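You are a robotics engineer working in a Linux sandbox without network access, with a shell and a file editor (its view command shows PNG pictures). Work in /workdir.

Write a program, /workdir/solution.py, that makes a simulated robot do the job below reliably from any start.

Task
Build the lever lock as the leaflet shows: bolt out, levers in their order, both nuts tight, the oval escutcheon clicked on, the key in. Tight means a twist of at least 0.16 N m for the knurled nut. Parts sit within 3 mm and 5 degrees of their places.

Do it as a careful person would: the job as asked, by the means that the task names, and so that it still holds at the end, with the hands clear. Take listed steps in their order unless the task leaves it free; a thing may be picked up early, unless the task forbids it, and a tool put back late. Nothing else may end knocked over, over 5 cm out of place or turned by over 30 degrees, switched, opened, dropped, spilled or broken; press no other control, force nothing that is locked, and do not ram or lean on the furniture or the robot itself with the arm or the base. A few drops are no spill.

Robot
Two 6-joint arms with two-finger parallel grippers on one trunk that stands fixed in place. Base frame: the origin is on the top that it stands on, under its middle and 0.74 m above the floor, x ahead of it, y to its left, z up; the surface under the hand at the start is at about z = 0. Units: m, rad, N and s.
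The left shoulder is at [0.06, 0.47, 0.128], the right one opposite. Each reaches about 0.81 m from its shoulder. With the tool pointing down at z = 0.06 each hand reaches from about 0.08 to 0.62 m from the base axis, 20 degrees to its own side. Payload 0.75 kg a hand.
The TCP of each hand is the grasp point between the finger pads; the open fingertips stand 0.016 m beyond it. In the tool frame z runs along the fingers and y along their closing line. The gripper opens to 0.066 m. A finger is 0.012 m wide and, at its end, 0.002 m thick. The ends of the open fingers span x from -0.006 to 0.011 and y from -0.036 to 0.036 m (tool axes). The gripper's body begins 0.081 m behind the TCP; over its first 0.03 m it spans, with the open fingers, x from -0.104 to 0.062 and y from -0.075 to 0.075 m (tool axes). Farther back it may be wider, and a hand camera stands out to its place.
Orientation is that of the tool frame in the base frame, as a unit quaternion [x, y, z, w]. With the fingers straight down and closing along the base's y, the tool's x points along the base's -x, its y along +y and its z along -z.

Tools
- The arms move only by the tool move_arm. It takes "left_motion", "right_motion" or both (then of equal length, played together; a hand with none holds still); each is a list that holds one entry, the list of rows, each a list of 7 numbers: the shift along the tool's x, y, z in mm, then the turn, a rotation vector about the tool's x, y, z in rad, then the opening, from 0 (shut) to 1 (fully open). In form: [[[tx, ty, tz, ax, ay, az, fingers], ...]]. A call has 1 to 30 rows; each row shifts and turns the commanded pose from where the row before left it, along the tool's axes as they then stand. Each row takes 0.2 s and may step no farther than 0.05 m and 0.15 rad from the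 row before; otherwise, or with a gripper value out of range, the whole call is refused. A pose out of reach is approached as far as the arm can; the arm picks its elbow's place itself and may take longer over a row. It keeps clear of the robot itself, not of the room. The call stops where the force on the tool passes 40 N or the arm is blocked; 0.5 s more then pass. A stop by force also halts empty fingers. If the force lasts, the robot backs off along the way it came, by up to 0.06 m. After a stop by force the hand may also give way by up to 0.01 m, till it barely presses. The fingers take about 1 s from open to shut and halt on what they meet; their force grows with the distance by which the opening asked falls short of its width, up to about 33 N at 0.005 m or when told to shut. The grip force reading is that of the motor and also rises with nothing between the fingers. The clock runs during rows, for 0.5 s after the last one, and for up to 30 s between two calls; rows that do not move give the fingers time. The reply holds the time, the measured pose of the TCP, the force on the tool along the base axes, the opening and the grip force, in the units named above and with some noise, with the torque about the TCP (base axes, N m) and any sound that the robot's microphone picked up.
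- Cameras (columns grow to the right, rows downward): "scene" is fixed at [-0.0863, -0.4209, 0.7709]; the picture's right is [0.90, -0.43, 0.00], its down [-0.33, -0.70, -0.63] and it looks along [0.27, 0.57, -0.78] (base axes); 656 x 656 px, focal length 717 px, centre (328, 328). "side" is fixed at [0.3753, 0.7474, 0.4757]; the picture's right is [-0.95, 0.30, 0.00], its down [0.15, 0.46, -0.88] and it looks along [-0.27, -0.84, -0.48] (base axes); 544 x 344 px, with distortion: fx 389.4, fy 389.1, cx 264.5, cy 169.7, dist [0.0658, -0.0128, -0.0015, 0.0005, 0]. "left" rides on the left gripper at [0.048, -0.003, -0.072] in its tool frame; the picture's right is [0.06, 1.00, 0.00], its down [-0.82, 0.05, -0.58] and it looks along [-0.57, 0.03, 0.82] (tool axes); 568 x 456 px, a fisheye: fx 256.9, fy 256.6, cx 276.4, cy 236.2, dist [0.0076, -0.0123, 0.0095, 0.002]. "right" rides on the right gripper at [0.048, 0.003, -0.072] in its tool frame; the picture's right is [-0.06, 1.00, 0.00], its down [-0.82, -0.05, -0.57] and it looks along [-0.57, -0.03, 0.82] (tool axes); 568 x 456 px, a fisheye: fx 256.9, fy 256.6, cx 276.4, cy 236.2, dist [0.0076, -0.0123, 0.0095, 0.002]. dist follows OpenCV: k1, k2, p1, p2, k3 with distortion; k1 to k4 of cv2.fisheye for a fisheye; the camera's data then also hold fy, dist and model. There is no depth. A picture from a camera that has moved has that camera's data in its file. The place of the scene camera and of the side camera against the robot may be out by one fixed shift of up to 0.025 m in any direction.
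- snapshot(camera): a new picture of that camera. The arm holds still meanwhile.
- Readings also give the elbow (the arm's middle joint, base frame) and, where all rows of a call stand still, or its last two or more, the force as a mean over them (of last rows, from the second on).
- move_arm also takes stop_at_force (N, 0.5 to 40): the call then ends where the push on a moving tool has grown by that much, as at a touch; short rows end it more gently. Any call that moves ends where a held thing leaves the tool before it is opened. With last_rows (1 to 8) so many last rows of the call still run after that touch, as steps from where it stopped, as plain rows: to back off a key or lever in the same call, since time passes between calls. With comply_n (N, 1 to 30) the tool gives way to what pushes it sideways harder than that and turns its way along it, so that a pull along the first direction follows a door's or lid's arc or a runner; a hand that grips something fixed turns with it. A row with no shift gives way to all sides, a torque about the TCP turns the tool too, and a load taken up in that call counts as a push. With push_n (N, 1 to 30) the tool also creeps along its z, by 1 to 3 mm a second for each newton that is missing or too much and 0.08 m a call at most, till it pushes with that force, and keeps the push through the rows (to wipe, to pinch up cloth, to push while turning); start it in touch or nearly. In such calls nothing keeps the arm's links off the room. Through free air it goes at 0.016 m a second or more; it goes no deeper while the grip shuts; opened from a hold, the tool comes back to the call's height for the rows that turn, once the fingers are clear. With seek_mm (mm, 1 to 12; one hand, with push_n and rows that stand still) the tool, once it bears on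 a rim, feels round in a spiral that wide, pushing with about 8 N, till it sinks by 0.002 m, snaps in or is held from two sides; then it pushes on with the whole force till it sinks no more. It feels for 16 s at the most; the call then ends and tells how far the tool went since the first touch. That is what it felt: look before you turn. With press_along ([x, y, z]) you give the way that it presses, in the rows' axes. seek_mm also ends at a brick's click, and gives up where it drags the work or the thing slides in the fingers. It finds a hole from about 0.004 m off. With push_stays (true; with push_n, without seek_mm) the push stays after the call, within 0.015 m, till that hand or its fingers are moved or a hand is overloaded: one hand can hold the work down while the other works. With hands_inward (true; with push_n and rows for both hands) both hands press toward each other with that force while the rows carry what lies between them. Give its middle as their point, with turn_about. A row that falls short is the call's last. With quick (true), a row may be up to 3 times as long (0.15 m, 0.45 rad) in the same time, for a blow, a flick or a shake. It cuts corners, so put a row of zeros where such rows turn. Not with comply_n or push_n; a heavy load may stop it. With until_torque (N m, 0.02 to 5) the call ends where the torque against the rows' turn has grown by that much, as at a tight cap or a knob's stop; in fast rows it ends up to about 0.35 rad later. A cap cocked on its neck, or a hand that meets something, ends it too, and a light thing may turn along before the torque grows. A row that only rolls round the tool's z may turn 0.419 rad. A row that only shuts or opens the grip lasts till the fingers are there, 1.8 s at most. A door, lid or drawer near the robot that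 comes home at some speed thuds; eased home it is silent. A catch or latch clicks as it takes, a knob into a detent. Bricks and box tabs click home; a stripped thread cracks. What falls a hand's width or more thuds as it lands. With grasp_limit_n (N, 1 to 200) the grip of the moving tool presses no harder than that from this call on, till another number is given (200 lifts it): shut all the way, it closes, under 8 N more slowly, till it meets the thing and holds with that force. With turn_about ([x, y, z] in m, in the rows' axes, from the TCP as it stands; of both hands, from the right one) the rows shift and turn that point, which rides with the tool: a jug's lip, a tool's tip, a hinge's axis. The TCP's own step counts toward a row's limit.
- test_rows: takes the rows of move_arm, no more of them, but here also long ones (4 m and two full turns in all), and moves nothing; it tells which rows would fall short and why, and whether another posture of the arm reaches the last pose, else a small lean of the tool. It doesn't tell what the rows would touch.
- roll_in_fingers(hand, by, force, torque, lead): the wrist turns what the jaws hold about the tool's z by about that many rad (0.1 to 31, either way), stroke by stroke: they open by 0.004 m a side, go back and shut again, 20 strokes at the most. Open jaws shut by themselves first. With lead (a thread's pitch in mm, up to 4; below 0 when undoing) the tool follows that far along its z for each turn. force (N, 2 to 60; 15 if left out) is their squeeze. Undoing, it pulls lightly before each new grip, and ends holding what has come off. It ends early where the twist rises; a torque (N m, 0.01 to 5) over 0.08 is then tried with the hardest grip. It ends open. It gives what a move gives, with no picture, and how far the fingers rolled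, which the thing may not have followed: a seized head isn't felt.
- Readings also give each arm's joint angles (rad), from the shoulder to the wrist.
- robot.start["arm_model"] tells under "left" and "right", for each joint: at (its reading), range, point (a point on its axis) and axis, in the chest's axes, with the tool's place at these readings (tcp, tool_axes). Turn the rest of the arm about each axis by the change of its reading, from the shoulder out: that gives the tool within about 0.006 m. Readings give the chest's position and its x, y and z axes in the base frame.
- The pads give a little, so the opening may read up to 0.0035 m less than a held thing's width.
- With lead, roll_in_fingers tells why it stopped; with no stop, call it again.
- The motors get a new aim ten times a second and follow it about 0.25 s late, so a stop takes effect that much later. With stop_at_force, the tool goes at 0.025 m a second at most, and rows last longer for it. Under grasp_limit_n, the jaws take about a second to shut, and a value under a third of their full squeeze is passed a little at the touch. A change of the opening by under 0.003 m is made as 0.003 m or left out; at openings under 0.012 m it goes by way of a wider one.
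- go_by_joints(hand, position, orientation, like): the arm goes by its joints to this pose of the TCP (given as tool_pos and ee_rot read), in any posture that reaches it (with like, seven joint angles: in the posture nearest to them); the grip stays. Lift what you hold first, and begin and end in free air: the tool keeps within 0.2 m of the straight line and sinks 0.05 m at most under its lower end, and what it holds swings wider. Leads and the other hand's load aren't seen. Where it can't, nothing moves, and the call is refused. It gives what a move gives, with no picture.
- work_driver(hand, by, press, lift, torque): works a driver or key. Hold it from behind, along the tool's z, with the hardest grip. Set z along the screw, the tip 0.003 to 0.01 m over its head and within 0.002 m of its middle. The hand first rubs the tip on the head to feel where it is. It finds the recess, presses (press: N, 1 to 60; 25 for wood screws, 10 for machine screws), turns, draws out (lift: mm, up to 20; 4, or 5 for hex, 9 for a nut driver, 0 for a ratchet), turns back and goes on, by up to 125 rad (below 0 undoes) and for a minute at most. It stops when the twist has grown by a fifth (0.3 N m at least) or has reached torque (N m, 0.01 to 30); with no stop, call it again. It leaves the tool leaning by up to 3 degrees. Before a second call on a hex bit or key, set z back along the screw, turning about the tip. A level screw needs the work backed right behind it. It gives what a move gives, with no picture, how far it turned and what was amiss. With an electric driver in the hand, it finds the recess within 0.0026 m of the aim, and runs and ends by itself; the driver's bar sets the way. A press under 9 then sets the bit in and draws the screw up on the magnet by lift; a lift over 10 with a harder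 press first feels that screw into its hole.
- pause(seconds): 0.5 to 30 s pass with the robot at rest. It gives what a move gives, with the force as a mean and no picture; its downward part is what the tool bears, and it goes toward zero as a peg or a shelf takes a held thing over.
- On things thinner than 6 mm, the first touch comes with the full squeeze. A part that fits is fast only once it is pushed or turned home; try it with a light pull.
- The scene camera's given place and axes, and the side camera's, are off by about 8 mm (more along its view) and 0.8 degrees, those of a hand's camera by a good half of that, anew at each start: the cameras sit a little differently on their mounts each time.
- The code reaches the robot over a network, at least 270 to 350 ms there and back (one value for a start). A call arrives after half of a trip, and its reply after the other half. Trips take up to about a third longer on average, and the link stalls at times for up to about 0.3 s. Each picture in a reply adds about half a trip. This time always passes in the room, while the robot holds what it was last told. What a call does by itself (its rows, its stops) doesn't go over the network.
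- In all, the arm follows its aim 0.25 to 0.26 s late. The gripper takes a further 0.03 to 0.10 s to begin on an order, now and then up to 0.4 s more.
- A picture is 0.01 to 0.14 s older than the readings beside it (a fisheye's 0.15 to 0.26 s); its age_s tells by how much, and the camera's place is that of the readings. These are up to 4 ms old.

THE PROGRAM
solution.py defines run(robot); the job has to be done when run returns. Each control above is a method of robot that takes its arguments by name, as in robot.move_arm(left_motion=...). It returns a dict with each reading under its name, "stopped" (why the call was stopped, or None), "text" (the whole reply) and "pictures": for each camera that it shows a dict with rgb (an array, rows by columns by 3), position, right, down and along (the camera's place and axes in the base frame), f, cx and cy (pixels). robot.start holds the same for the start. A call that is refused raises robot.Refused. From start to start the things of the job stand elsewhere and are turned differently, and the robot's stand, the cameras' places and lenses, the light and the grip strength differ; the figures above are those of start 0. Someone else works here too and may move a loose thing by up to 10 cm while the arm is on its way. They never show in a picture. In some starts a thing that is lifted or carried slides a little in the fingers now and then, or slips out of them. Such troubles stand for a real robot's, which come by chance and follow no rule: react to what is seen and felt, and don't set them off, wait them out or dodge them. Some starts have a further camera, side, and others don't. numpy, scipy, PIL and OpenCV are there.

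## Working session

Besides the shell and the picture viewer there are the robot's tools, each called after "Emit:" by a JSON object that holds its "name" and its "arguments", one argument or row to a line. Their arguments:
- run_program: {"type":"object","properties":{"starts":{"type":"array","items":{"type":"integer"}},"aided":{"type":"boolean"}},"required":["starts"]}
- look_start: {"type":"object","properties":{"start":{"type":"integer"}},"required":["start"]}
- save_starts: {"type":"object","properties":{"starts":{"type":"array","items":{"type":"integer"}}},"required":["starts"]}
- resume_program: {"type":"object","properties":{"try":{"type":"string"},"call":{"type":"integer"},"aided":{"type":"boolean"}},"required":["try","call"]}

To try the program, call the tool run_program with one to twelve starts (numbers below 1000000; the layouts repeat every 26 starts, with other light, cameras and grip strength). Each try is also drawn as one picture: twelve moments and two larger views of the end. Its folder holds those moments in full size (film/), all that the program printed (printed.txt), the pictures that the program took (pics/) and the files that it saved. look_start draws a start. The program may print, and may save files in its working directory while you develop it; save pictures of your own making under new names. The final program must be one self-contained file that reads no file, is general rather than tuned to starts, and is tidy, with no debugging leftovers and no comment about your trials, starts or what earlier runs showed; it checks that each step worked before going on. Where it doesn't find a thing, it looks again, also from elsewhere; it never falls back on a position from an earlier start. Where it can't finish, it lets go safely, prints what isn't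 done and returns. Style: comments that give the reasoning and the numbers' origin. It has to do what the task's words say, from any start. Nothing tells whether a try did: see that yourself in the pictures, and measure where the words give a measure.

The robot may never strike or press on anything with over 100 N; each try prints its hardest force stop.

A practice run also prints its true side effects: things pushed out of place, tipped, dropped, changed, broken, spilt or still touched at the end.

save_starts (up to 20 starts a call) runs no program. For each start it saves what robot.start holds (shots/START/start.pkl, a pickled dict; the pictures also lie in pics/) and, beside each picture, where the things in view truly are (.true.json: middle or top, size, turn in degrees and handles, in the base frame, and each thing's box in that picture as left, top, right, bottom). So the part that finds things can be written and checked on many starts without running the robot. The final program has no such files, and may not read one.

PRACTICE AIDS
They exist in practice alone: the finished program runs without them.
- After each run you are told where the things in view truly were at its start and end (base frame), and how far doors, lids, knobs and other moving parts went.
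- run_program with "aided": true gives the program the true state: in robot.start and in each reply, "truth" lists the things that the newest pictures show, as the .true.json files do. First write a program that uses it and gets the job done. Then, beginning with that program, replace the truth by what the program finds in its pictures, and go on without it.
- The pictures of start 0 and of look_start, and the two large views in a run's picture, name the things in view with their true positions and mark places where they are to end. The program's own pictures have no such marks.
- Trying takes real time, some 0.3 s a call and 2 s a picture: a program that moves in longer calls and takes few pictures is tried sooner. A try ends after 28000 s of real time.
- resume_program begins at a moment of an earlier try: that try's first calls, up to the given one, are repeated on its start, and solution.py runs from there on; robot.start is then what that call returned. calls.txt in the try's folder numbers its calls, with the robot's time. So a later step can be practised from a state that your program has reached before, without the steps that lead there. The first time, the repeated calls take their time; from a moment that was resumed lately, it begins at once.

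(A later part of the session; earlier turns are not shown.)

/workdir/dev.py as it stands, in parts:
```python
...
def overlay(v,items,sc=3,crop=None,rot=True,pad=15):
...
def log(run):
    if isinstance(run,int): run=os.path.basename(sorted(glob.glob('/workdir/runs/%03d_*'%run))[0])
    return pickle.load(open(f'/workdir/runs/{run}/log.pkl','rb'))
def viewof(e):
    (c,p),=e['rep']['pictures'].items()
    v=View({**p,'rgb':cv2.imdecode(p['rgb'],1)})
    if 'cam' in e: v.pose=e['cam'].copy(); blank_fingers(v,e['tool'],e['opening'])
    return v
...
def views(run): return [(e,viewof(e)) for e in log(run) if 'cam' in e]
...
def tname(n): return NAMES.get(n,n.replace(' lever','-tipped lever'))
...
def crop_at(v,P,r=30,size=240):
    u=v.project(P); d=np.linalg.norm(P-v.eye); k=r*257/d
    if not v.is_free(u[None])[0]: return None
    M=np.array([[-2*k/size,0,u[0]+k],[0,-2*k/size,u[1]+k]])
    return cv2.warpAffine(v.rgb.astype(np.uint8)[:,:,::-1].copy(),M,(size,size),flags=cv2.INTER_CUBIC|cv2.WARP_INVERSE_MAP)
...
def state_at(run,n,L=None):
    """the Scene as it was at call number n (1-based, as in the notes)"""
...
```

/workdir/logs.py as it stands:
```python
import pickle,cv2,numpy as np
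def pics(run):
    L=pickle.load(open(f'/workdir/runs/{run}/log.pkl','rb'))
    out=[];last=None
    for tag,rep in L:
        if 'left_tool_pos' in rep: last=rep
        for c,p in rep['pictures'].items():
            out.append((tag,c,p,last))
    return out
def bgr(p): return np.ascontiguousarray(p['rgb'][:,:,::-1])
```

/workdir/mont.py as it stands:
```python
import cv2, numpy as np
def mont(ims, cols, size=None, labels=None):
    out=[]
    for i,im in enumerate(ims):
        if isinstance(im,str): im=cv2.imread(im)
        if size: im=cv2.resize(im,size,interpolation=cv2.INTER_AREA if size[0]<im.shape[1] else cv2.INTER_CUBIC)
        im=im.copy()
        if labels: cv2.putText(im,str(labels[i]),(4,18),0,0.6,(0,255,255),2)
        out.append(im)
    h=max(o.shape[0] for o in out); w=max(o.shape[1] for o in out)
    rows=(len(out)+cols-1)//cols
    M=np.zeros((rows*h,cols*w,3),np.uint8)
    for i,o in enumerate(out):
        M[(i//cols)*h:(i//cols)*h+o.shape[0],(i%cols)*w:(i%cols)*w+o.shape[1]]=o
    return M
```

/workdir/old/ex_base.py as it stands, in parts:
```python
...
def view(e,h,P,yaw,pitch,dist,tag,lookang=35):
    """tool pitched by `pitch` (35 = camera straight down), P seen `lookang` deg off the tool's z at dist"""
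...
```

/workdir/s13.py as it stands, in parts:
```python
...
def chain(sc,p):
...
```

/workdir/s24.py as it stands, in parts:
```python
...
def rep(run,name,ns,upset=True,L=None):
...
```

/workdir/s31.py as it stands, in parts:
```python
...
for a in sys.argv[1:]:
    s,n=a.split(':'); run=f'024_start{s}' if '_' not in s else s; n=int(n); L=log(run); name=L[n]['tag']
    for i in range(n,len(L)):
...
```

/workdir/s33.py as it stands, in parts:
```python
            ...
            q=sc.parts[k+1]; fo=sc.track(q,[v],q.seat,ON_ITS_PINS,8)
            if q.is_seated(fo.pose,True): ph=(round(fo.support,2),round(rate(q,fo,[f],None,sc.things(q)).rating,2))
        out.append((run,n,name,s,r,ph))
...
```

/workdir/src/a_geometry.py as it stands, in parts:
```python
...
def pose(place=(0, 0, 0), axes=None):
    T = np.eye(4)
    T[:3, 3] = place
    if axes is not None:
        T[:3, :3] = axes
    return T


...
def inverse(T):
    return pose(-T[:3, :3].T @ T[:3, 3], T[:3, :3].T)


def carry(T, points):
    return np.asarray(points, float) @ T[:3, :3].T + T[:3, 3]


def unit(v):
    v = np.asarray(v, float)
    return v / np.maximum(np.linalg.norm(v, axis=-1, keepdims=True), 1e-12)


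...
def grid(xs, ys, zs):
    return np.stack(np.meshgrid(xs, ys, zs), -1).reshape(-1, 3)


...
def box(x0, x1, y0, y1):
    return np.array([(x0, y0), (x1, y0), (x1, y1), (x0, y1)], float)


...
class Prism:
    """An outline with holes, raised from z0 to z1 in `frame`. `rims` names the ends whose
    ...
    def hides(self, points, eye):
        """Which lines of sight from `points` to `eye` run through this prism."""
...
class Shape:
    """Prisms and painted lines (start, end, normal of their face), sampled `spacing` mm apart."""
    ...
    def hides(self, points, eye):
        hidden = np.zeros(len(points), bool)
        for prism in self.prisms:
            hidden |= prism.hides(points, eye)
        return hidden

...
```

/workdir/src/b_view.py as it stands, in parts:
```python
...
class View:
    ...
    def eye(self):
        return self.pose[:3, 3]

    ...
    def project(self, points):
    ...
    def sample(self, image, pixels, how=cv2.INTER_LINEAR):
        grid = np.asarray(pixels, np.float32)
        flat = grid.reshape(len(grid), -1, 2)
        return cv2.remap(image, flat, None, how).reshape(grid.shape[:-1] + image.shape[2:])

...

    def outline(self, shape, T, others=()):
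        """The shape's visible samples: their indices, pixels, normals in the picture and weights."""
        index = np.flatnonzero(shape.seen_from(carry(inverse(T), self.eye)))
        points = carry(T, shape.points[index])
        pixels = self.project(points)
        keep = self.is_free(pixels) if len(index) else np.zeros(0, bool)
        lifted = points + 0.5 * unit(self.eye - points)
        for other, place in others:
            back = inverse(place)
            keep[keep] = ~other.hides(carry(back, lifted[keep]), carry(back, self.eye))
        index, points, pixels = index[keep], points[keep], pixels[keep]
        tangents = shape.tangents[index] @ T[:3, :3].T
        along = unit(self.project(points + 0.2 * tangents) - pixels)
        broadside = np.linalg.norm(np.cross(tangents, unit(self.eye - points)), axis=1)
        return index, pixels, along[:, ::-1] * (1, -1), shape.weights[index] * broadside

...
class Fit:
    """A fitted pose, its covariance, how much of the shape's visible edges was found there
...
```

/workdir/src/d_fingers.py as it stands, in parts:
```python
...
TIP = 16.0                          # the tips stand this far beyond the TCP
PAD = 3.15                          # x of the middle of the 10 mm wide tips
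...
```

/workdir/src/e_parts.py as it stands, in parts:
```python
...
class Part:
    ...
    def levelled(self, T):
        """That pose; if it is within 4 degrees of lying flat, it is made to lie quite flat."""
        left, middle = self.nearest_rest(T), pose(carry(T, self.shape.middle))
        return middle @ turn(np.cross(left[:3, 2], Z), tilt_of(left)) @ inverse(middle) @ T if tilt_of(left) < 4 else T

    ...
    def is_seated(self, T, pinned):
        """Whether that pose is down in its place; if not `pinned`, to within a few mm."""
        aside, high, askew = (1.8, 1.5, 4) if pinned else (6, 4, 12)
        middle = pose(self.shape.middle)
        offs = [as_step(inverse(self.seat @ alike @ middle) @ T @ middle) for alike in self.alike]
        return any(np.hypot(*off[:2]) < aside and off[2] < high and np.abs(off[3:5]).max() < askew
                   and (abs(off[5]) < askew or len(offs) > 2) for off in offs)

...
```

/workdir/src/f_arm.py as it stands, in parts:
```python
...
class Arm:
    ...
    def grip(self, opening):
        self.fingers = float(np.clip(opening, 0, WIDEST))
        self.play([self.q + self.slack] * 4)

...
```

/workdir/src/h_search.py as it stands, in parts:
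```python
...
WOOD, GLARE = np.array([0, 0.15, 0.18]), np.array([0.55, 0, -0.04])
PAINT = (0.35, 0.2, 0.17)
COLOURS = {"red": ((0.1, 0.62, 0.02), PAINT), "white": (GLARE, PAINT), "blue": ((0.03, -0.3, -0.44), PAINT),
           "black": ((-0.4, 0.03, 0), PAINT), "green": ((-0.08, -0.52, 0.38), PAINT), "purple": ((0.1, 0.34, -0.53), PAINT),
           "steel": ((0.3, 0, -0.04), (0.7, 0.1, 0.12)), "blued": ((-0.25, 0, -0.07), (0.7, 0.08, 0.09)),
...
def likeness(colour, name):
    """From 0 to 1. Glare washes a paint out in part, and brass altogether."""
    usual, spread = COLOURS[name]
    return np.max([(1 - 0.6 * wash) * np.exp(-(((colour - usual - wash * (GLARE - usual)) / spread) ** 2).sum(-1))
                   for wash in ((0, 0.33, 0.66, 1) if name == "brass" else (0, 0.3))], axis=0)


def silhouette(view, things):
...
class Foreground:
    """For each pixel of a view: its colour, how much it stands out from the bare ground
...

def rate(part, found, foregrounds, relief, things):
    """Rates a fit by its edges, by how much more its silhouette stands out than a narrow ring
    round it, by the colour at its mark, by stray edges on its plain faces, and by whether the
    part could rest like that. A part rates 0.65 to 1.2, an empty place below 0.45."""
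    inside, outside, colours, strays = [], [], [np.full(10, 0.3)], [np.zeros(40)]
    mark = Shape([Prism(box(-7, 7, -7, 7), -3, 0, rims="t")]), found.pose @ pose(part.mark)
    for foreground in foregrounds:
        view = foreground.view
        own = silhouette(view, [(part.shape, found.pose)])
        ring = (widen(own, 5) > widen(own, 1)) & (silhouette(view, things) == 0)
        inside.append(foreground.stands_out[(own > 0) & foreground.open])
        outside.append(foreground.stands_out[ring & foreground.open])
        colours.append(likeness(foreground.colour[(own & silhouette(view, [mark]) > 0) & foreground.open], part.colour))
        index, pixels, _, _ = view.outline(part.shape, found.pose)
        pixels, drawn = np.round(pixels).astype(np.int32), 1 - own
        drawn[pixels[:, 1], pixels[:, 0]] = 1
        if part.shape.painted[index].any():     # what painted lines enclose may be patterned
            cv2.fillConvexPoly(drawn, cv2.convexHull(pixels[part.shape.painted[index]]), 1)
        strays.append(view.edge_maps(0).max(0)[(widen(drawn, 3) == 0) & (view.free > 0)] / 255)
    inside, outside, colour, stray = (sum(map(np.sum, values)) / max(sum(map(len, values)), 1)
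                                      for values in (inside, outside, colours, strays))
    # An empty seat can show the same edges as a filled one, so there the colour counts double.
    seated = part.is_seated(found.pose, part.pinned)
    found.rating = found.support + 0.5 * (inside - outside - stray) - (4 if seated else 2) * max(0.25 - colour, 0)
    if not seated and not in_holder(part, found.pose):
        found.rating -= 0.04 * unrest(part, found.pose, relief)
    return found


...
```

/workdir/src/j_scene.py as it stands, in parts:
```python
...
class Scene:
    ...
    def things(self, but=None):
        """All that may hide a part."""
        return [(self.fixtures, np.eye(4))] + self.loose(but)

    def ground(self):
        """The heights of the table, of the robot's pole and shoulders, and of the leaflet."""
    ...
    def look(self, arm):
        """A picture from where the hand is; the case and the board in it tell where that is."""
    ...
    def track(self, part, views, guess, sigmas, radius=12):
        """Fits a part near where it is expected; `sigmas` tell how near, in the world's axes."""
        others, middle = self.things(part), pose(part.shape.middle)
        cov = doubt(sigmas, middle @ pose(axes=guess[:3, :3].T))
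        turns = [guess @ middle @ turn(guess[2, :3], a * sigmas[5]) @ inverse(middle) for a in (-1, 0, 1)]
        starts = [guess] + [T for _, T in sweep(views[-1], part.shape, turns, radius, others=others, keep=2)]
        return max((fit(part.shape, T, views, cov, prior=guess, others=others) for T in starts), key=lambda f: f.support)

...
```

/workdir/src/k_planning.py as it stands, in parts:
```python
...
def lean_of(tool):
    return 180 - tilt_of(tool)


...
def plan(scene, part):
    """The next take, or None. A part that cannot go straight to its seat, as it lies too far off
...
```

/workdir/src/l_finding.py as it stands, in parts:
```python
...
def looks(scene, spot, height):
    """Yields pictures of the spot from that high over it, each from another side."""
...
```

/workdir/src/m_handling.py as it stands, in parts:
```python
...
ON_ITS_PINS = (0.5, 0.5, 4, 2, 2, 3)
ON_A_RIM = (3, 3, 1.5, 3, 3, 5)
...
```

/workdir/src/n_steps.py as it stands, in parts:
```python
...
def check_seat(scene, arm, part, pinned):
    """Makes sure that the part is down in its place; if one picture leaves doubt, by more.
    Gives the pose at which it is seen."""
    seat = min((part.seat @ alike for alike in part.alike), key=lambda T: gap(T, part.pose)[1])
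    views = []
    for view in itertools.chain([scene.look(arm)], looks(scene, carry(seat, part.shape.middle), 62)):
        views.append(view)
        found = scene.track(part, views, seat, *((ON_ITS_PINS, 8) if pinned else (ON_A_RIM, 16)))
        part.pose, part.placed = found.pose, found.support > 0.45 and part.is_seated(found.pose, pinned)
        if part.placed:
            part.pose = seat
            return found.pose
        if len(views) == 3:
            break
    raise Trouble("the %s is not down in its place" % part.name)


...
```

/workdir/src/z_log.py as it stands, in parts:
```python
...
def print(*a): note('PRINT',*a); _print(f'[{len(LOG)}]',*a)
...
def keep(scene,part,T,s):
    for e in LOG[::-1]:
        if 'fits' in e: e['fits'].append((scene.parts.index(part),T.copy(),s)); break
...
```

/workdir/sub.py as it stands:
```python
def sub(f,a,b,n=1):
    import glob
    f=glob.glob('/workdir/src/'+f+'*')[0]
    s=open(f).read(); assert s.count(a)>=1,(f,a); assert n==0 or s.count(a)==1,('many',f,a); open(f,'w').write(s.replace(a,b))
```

```bash
cd /workdir && cat > ed.py <<'E'
from sub import sub
sub('h_','''PAINT = (0.35, 0.2, 0.17)
COLOURS = {"red": ((0.1, 0.62, 0.02), PAINT), "white": (GLARE, PAINT), "blue": ((0.03, -0.3, -0.44), PAINT),
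           "black": ((-0.4, 0.03, 0), PAINT), "green"''','''PAINT, GREY = (0.6, 0.2, 0.17), (0.35, 0.2, 0.17)
COLOURS = {"red": ((0.1, 0.62, 0.02), PAINT), "white": (GLARE, GREY), "blue": ((0.03, -0.3, -0.44), PAINT),
           "black": ((-0.4, 0.03, 0), GREY), "green"''')
sub('h_','''    mark = Shape([Prism(box(-7, 7, -7, 7), -3, 0, rims="t")]), found.pose @ pose(part.mark)
''','''    top = part.shape.corners[:, 2].max() - part.mark[2]
    mark = Shape([Prism(box(-7, 7, -7, 7), -3, top * (part.name == "spring comb"), rims="t")]), found.pose @ pose(part.mark)
''')
E
python3 ed.py && cat > s34.py <<'E'
from dev import *
o=pickle.load(open('/workdir/col0.pkl','rb'))+pickle.load(open('/workdir/col1.pkl','rb'))
o=[x for x in o if (x[2]=='spring comb' and x[4]<0.56) or ('lever' in x[2] and x[4]<0.85)]+[('024_start89',47,'spring comb',0.83,0),('024_start91',360,'black lever',0.63,0)]
ims=[]
for run,n,name,s,r0,*_ in sorted(o)[int(sys.argv[1])::2]:
    L=log(run); e=L[n]; k,T,s=e['fits'][0]; sc=state_at(run,n+1,L); v=viewof(e); f=Foreground(v,sc.ground()); p=sc.parts[k]
    r=rate(p,Fit(T,None,s),[f],None,sc.things(p)).rating
    print(run,n,name,round(s,2),round(r0,2),'->',round(r,2),flush=True)
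    v.free[:]=1; ims.append(crop_at(v,carry(T,p.mark),35,200))
cv2.imwrite('v/p%s.png'%sys.argv[1],np.hstack((ims+[ims[0]*0]*8)[:8]))
E
(python3 s34.py 0 > o0.txt & python3 s34.py 1 > o1.txt; wait); cat o0.txt o1.txt; python3 -c "
import cv2,numpy as np
cv2.imwrite('/workdir/v/a.png',np.vstack([cv2.imread('/workdir/v/p%d.png'%i) for i in (0,1)]))"
```

```text
022_start62 98 spring comb 0.61 0.41 -> 0.39
022_start82 45 spring comb 0.55 0.22 -> 0.22
023_start58 206 blue lever 0.84 0.82 -> 1.26
023_start61 53 spring comb 0.57 0.52 -> 0.52
023_start76 42 spring comb 0.57 0.48 -> 0.48
024_start103 74 spring comb 0.59 0.55 -> 0.55
024_start87 55 spring comb 0.54 0.51 -> 0.51
024_start89 47 spring comb 0.83 0 -> 0.3
024_start91 43 spring comb 0.63 0.52 -> 0.52
024_start95 48 spring comb 0.57 0.53 -> 0.53
022_start81 58 spring comb 0.56 0.51 -> 0.51
023_start58 53 spring comb 0.6 0.55 -> 0.55
023_start58 653 purple lever 0.74 0.45 -> 1.15
023_start61 319 green lever 0.68 0.83 -> 0.96
024_start100 467 green lever 0.76 0.76 -> 1.2
024_start84 362 green lever 0.67 0.31 -> 0.84
024_start87 677 green lever 0.61 0.73 -> 0.87
024_start90 60 spring comb 0.73 0.54 -> 0.54
024_start91 360 black lever 0.63 0 -> 0.03
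```

View /workdir/v/a.png

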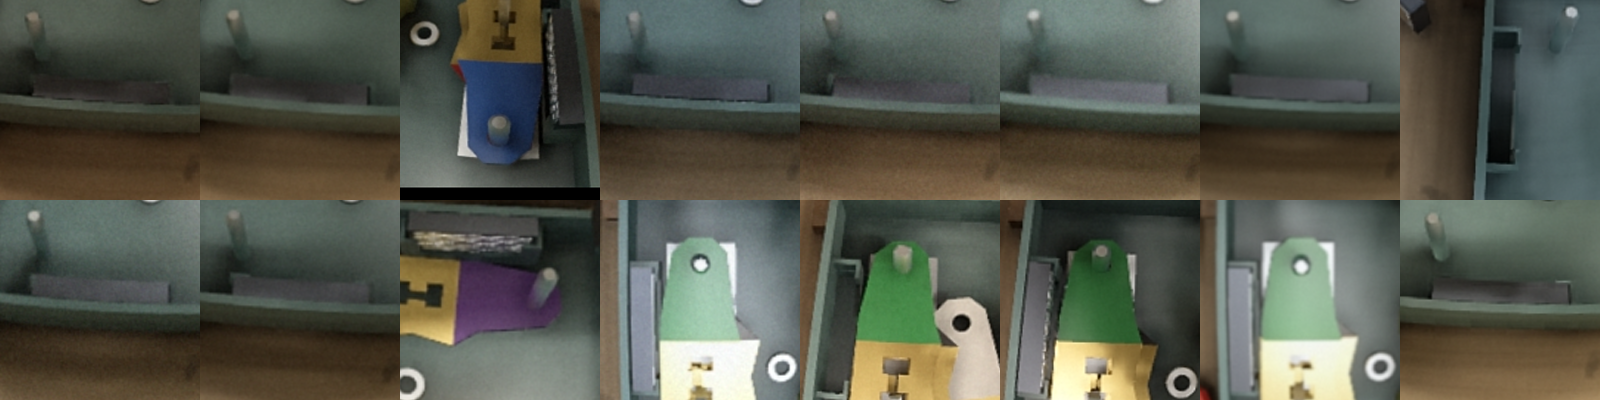

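```bash
cd /workdir && cat > ed.py <<'E'
from sub import sub
sub('h_','''    top = part.shape.corners[:, 2].max() - part.mark[2]
    mark = Shape([Prism(box(-7, 7, -7, 7), -3, top * (part.name == "spring comb"), rims="t")]), found.pose @ pose(part.mark)
''','''    heights = np.clip((0.5, part.shape.corners[:, 2].max()), part.mark[2] - 10, part.mark[2] + 10)
    mark = carry(found.pose, grid(*(c + np.arange(-6, 7, 2) for c in part.mark[:2]), np.linspace(*heights, 4)))
''')
sub('h_','''        colours.append(likeness(foreground.colour[(own & silhouette(view, [mark]) > 0) & foreground.open], part.colour))
''','''        pixels = view.project(mark)
        shows = (view.sample(own * foreground.open, pixels, cv2.INTER_NEAREST) > 0) & ~view.hidden(mark, things)
        colours.append(likeness(view.sample(foreground.colour, pixels)[shows], part.colour))
''')
sub('h_','[np.full(10, 0.3)]','[np.full(4, 0.3)]')
sub('b_','''        lifted = points + 0.5 * unit(self.eye - points)
        for other, place in others:
            back = inverse(place)
            keep[keep] = ~other.hides(carry(back, lifted[keep]), carry(back, self.eye))
''','''        keep[keep] = ~self.hidden(points[keep], others)
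''')
sub('b_','''    def outline(self''','''    def hidden(self, points, things):
        """Which of the points lie behind any of the things."""
        lifted, hidden = points + 0.5 * unit(self.eye - points), np.zeros(len(points), bool)
        for shape, place in things:
            back = inverse(place)
            hidden[~hidden] = shape.hides(carry(back, lifted[~hidden]), carry(back, self.eye))
        return hidden

    def outline(self''')
E
python3 ed.py; (python3 s34.py 0 > o0.txt & python3 s34.py 1 > o1.txt; wait); cat o0.txt o1.txt; cat s13.py s17.py; ls s*.py | tr '\n' ' '
```

```text
022_start62 98 spring comb 0.61 0.41 -> 0.49
022_start82 45 spring comb 0.55 0.22 -> 0.45
023_start58 206 blue lever 0.84 0.82 -> 1.26
023_start61 53 spring comb 0.57 0.52 -> 0.52
023_start76 42 spring comb 0.57 0.48 -> 0.48
024_start103 74 spring comb 0.59 0.55 -> 0.55
024_start87 55 spring comb 0.54 0.51 -> 0.51
024_start89 47 spring comb 0.83 0 -> 0.34
024_start91 43 spring comb 0.63 0.52 -> 0.52
024_start95 48 spring comb 0.57 0.53 -> 0.53
022_start81 58 spring comb 0.56 0.51 -> 0.51
023_start58 53 spring comb 0.6 0.55 -> 0.55
023_start58 653 purple lever 0.74 0.45 -> 1.15
023_start61 319 green lever 0.68 0.83 -> 0.95
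024_start100 467 green lever 0.76 0.76 -> 1.2
024_start84 362 green lever 0.67 0.31 -> 0.83
024_start87 677 green lever 0.61 0.73 -> 0.84
024_start90 60 spring comb 0.73 0.54 -> 0.54
024_start91 360 black lever 0.63 0 -> 0.08
from dev import *
import time,sys
def chain(sc,p):
    out=''
    for k in range(5):
        t0=time.time()
        t=plan(sc,p)
        if t is None: return out+' FAIL'
        out+=f' [{t.arm.hand[0]} w{t.grip.width} c{t.cost:.1f} lean{lean_of(p.pose@t.alike@t.hold):.0f}'
        if t.put is None: return out+f' seat {time.time()-t0:.0f}s]'
        out+=f'->{lean_of(t.put@t.hold):.0f} at {carry(t.put,p.shape.middle)[:2].round()} t{tilt_of(t.put):.0f} {time.time()-t0:.0f}s]'; p.pose=t.ends
    return out+' LOOP'
if __name__=='__main__':
    sc=state_at('016_start2',21); print(chain(sc,sc.parts[0]))
from s13 import *
for run in sys.argv[1:]:
    sc,V,TR=offline(run); sc.leaflet,P=pickle.load(open('v/%s.pkl'%run,'rb'))
    for p,T in zip(sc.parts,P): p.pose=T
    for p in sc.parts:
        if p.pose is None: print(run,p.name,'NONE'); continue
        print(run,p.name,chain(sc,p),flush=True); p.pose=p.seat
        if p.name=='cap': sc.fix(p)
s1.py s10.py s11.py s12.py s13.py s14.py s15.py s16.py s17.py s18.py s19.py s2.py s20.py s21.py s22.py s23.py s24.py s25.py s26.py s27.py s28.py s29.py s3.py s30.py s31.py s32.py s33.py s34.py s4.py s5.py s5b.py s6.py s7.py s8.py s9.py s9b.py sh.py solution.py sub.py 
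```

```bash
cd /workdir && cat > ed.py <<'E'
from sub import sub
sub('h_','''    heights = np.clip((0.5, part.shape.corners[:, 2].max()), part.mark[2] - 10, part.mark[2] + 10)
    mark = carry(found.pose, grid(*(c + np.arange(-6, 7, 2) for c in part.mark[:2]), np.linspace(*heights, 4)))
''','')
sub('h_','''        pixels = view.project(mark)
        shows = (view.sample(own * foreground.open, pixels, cv2.INTER_NEAREST) > 0) & ~view.hidden(mark, things)
        colours.append(likeness(view.sample(foreground.colour, pixels)[shows], part.colour))
''','')
sub('h_','''    inside, outside, colours, strays = [], [], [np.full(4, 0.3)], [np.zeros(40)]
''','''    inside, outside, strays = [], [], [np.zeros(40)]
''')
sub('h_','''    inside, outside, colour, stray = (sum(map(np.sum, values)) / max(sum(map(len, values)), 1)
                                      for values in (inside, outside, colours, strays))
    # An empty seat can show the same edges as a filled one, so there the colour counts double.
    seated = part.is_seated(found.pose, part.pinned)
''','''    inside, outside, stray = (sum(map(np.sum, values)) / max(sum(map(len, values)), 1) for values in (inside, outside, strays))
    # An empty seat can show the same edges as a filled one, so there the colour counts double.
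    seated, colour = part.is_seated(found.pose, part.pinned), own_colour(part, found.pose, foregrounds, things)
''')
sub('h_','''def rate(''','''def own_colour(part, T, foregrounds, things):
    """How much the mark of a part at that pose shows its colour (0 to 1); 0.3 if it is not in view."""
    heights = np.clip((0.5, part.shape.corners[:, 2].max()), part.mark[2] - 10, part.mark[2] + 10)
    mark = carry(T, grid(*(middle + np.arange(-6, 7, 2) for middle in part.mark[:2]), np.linspace(*heights, 4)))
    values = [np.full(4, 0.3)]
    for foreground in foregrounds:
        view, pixels = foreground.view, foreground.view.project(mark)
        own = view.sample(silhouette(view, [(part.shape, T)]) * foreground.open, pixels, cv2.INTER_NEAREST) > 0
        values.append(likeness(view.sample(foreground.colour, pixels)[own & ~view.hidden(mark, things)], part.colour))
    return np.concatenate(values).mean()


def rate(''')
E
python3 ed.py; sed -i 's/r=rate(p,Fit(T,None,s),\[f\],None,sc.things(p)).rating/r=own_colour(p,T,[f],sc.things(p))/; s/round(rate(q,fo,\[f\],None,sc.things(q)).rating,2)/round(own_colour(q,fo.pose,[f],sc.things(q)),2)/' s33.py s34.py; python3 s34.py 0 | grep -E 'start89|start91 360'; python3 s34.py 1 | grep -E 'start89|start91 360'; (python3 s33.py 0 & python3 s33.py 1; wait) && python3 - <<'E'
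import pickle,numpy as np
o=pickle.load(open('/workdir/col0.pkl','rb'))+pickle.load(open('/workdir/col1.pkl','rb'))
for k in dict.fromkeys(x[2] for x in o):
    a=[x for x in o if x[2]==k]; print(k,len(a),'colour',np.sort([x[4] for x in a])[[0,1,2,3,len(a)//2]].round(2),'next phantom',sorted([tuple(map(float,x[5])) for x in a if x[5]],key=lambda t:-t[1])[:3])
E
```

```text
024_start89 47 spring comb 0.83 0 -> 0.02
024_start91 360 black lever 0.63 0 -> 0.02
spring comb 23 colour [0.32 0.39 0.42 0.48 0.59] next phantom []
ward block 26 colour [0.2  0.44 0.6  0.61 0.73] next phantom []
bolt 26 colour [0.53 0.55 0.57 0.61 0.67] next phantom [(0.17, 0.3), (0.45, 0.3), (0.44, 0.3)]
red lever 22 colour [0.55 0.55 0.6  0.62 0.71] next phantom [(0.65, 0.3), (0.65, 0.09), (0.71, 0.07)]
white lever 24 colour [0.69 0.79 0.8  0.83 0.89] next phantom [(0.38, 0.3), (0.62, 0.3), (0.54, 0.04)]
blue lever 24 colour [0.31 0.32 0.33 0.38 0.51] next phantom [(0.59, 0.3), (0.62, 0.3), (0.48, 0.3)]
black lever 23 colour [0.53 0.53 0.54 0.56 0.66] next phantom [(0.64, 0.3), (0.86, 0.3), (0.67, 0.3)]
green lever 22 colour [0.19 0.2  0.2  0.29 0.5 ] next phantom [(0.66, 0.3), (0.69, 0.3), (0.67, 0.3)]
purple lever 24 colour [0.3  0.3  0.31 0.4  0.57] next phantom []
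cap 28 colour [0.52 0.55 0.61 0.62 0.88] next phantom []
nut 47 colour [0.26 0.48 0.53 0.54 0.75] next phantom []
escutcheon 47 colour [0.29 0.3  0.31 0.31 0.42] next phantom []
key 19 colour [0.41 0.7  0.75 0.75 0.79] next phantom []
```

```bash
cd /workdir && cat > ed.py <<'E'
from sub import sub
sub('b_','''    def hidden(self, points, things):
        """Which of the points lie behind any of the things."""
        lifted, hidden = points + 0.5 * unit(self.eye - points), np.zeros(len(points), bool)
''','''    def hidden(self, points, things, depth=0.5):
        """Which of the points lie more than `depth` mm behind the face of any of the things."""
        lifted, hidden = points + depth * unit(self.eye - points), np.zeros(len(points), bool)
''')
sub('h_','~view.hidden(mark, things)]','~view.hidden(mark, things, 5)]')
sub('n_','''    views = []
    for view in itertools.chain([scene.look(arm)], looks(scene, carry(seat, part.shape.middle), 62)):
        views.append(view)
        found = scene.track(part, views, seat, *((ON_ITS_PINS, 8) if pinned else (ON_A_RIM, 16)))
        part.pose, part.placed = found.pose, found.support > 0.45 and part.is_seated(found.pose, pinned)
''','''    views = []
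    for view in itertools.chain([scene.look(arm)], looks(scene, carry(seat, part.shape.middle), 62)):
        views.append(view)
        found = scene.track(part, views, seat, *((ON_ITS_PINS, 8) if pinned else (ON_A_RIM, 16)))
        # The edges might be those of the lever below or of the comb's pocket, but not the colour.
        colour = own_colour(part, found.pose, [Foreground(view, scene.ground())], scene.things(part))
        part.pose, part.placed = found.pose, found.support > 0.45 and colour > 0.12 and part.is_seated(found.pose, pinned)
''')
E
python3 ed.py; (python3 s33.py 0 & python3 s33.py 1; wait) && python3 - <<'E'
import pickle,numpy as np
o=pickle.load(open('/workdir/col0.pkl','rb'))+pickle.load(open('/workdir/col1.pkl','rb'))
for k in dict.fromkeys(x[2] for x in o):
    a=[x for x in o if x[2]==k]; print(k,len(a),'colour',np.sort([x[4] for x in a])[[0,1,2,3,len(a)//2]].round(2),'next phantom',sorted([tuple(map(float,x[5])) for x in a if x[5]],key=lambda t:-t[1])[:3])
E
```

```text
spring comb 23 colour [0.27 0.33 0.34 0.41 0.5 ] next phantom []
ward block 26 colour [0.2  0.44 0.6  0.61 0.73] next phantom []
bolt 26 colour [0.53 0.55 0.57 0.61 0.67] next phantom [(0.17, 0.3), (0.44, 0.3), (0.42, 0.3)]
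red lever 22 colour [0.55 0.55 0.61 0.62 0.71] next phantom [(0.65, 0.08), (0.71, 0.06), (0.72, 0.05)]
white lever 24 colour [0.69 0.79 0.8  0.83 0.89] next phantom [(0.54, 0.03), (0.65, 0.02), (0.66, 0.01)]
blue lever 24 colour [0.31 0.32 0.33 0.38 0.51] next phantom [(0.55, 0.06), (0.59, 0.05), (0.64, 0.03)]
black lever 23 colour [0.53 0.53 0.54 0.57 0.66] next phantom [(0.74, 0.01), (0.68, 0.01), (0.73, 0.01)]
green lever 22 colour [0.18 0.2  0.21 0.29 0.5 ] next phantom [(0.63, 0.01), (0.69, 0.01), (0.73, 0.01)]
purple lever 24 colour [0.3  0.31 0.4  0.44 0.57] next phantom []
cap 28 colour [0.52 0.55 0.61 0.62 0.88] next phantom []
nut 47 colour [0.25 0.47 0.52 0.54 0.74] next phantom []
escutcheon 47 colour [0.29 0.31 0.31 0.31 0.42] next phantom []
key 19 colour [0.41 0.7  0.75 0.75 0.79] next phantom []
```

```bash
cd /workdir && cat > s35.py <<'E'
# failed states: examine, then plan; draws the fingers
from s24 import *
ims=[]
for a in sys.argv[2:]:
    s,n=a.split(':'); run=f'024_start{s}' if '_' not in s else s; n=int(n); L=log(run); name=L[n]['tag']
    ns=[i+1 for i in range(n,min(n+60,len(L))) if 'cam' in L[i] and L[i]['hold'] is None and any(t['name']==tname(name) for t in L[i]['rep']['truth'])][:1]
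    fs,sc,p=rep(run,name,ns,L=L); p.pose=p.levelled(fs[0].pose); t0=time.time(); t=plan(sc,p)
    v=viewof(L[ns[0]-1]); v.free[:]=1; items=[(p.shape,p.pose)]
    if t is None: print('   NONE')
    else:
        tool=p.pose@t.alike@t.hold; kind='direct' if t.put is None and t.grip.final else 'clear' if t.put is None else 'stage'
        print(f'   {kind} {t.arm.hand} c{t.cost:.1f} w{t.grip.width:.1f} open{t.opening:.1f} lean{lean_of(tool):.0f} roll{np.degrees(np.arcsin(tool[2,1])):.0f} tipz{carry(tool,(PAD,0,TIP))[2]:.1f} {time.time()-t0:.0f}s',flush=True)
        items.append((Shape([],[((-1.8,s*t.opening/2,TIP),(8.1,s*t.opening/2,TIP),unit(carry(inverse(tool),v.eye))) for s in (1,-1)],0.5),tool))
    items.append((WORLD,np.eye(4)))
    u=v.project(p.middle); k=60*257/np.linalg.norm(p.middle-v.eye)
    im=overlay(v,items,3,(max(u[0]-k,0),max(u[1]-k,0),u[0]+k,u[1]+k)); ims.append(cv2.resize(im,(400,400),interpolation=cv2.INTER_AREA))
pickle.dump(ims,open('v/p%s.pkl'%sys.argv[1],'wb'))
E
cat > m2.py <<'E'
import pickle,numpy as np,cv2
ims=pickle.load(open('v/p0.pkl','rb'))+pickle.load(open('v/p1.pkl','rb'))
while len(ims)%4: ims.append(ims[0]*0)
cv2.imwrite('v/a.png',np.vstack([np.hstack(ims[i:i+4]) for i in range(0,len(ims),4)]))
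E
(python3 s35.py 0 100:357 91:370 86:244 90:305 100:36 84:160 103:332 87:211 > o0.txt 2>&1 & python3 s35.py 1 91:303 103:636 103:239 96:380 84:624 90:684 103:904 91:352 > o1.txt 2>&1; wait); cat o0.txt o1.txt | cut -c1-190; python3 m2.py
```

```text
024_start100 363 white lever true [-2. 10.  9.] 8 | best 1.29 0.92 t8 [-0.8  0.6 -0.2] rival [(np.float64(0.97), 171)] 3s
   clear left c5.3 w19.1 open32.7 lean0 roll-0 tipz7.3 4s
024_start91 376 green lever true [10.  9. 21.] 36 | best 0.8 0.75 t32 [0.2 0.9 1.3] rival [(np.float64(0.33), 179)] 3s
   clear left c3.6 w22.1 open33.6 lean0 roll-0 tipz14.8 5s
024_start86 250 red lever true [33. 22. 26.] 39 | best 0.46 0.78 t35 [ 0.8 -0.6  1.2] rival [(np.float64(0.17), 52)] 2s
   clear left c2.3 w33.5 open44.1 lean20 roll20 tipz22.4 3s
024_start90 311 green lever true [-6. 87. 15.] 23 | best 0.77 0.52 t0 [0.3 0.2 6.5] rival [(np.float64(0.73), 169)] 2s
   direct left c7.9 w28.6 open44.6 lean0 roll0 tipz17.5 0s
024_start100 42 spring comb true [ 27. -73.  23.] 56 | best 0.29 0.85 t17 [-24.2  11.2 -12.6] rival [(np.float64(0.11), 89)] 1s
   clear left c5.9 w14.4 open26.6 lean20 roll-20 tipz3.9 2s
024_start84 166 red lever true [66. 76.  8.] 24 | best 0.86 0.91 t23 [ 0.2  0.4 -0.2] rival [(np.float64(0.35), 162)] 3s
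   clear left c3.2 w29.7 open35.0 lean0 roll-0 tipz-1.2 5s
024_start103 338 black lever true [67. 63.  8.] 24 | best 1.18 0.86 t24 [-0.7 -0.3  1.3] rival [(np.float64(0.67), 159)] 3s
   clear left c3.6 w34.6 open39.9 lean20 roll20 tipz6.2 5s
024_start87 217 red lever true [60. 50. 13.] 50 | best 0.61 0.82 t50 [-0.5  0.3  0.4] rival [(np.float64(-0.04), 0)] 3s
   clear left c6.4 w61.6 open63.7 lean32 roll-18 tipz11.3 5s
024_start91 308 black lever true [ 87. 166.   8.] 25 | best 1.21 0.93 t25 [0.6 0.4 0.2] rival [(np.float64(0.66), 156)] 3s
   clear left c2.3 w31.1 open42.3 lean0 roll-0 tipz-1.2 6s
024_start103 642 escutcheon true [ -90. -123.    8.] 22 | best 1.2 0.94 t22 [ 0.7 -0.5 -1.3] rival [(np.float64(1.01), 157)] 3s
   clear left c0.6 w55.7 open60.4 lean0 roll0 tipz1.8 4s
024_start103 244 blue lever true [ 19. 248.   1.] 0 | best 1.12 0.8 t3 [ 0.3 -2.   3.7] rival [(np.float64(0.86), 176)] 2s
   stage left c3.0 w30.1 open46.1 lean0 roll-0 tipz1.6 7s
024_start96 386 green lever true [-61. 215.   1.] 0 | best 1.21 0.94 t1 [ 0.2 -0.7  2.4] rival [(np.float64(0.91), 179)] 2s
   direct left c17.8 w22.0 open38.0 lean10 roll0 tipz-0.3 0s
024_start84 629 key true [-58. -83.  14.] 90 | best 0.41 0.43 t81 [-5.7  1.8 -4.4] rival [(np.float64(0.36), 81)] 2s
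   clear right c-2.4 w55.5 open57.5 lean32 roll-18 tipz10.3 4s
024_start90 690 key true [-102. -217.   14.] 90 | best 0.77 0.73 t80 [ 0.8 -0.9 -4.2] rival [(np.float64(0.59), 88)] 4s
   clear left c-18.1 w68.1 open56.4 lean32 roll18 tipz10.1 4s
024_start103 909 key true [ -35. -111.    3.] 90 | best 0.7 0.55 t89 [0.1 0.  0.3] rival [(np.float64(0.62), 90)] 3s
   stage right c3.7 w28.0 open38.0 lean4 roll4 tipz4.0 5s
024_start91 354 black lever true [-3. -9. 10.] 22 | best 1.27 0.86 t22 [-0.1  0.3  0.3] rival [(np.float64(0.92), 162)] 2s
   clear left c4.8 w22.1 open28.0 lean20 roll20 tipz7.5 2s
```

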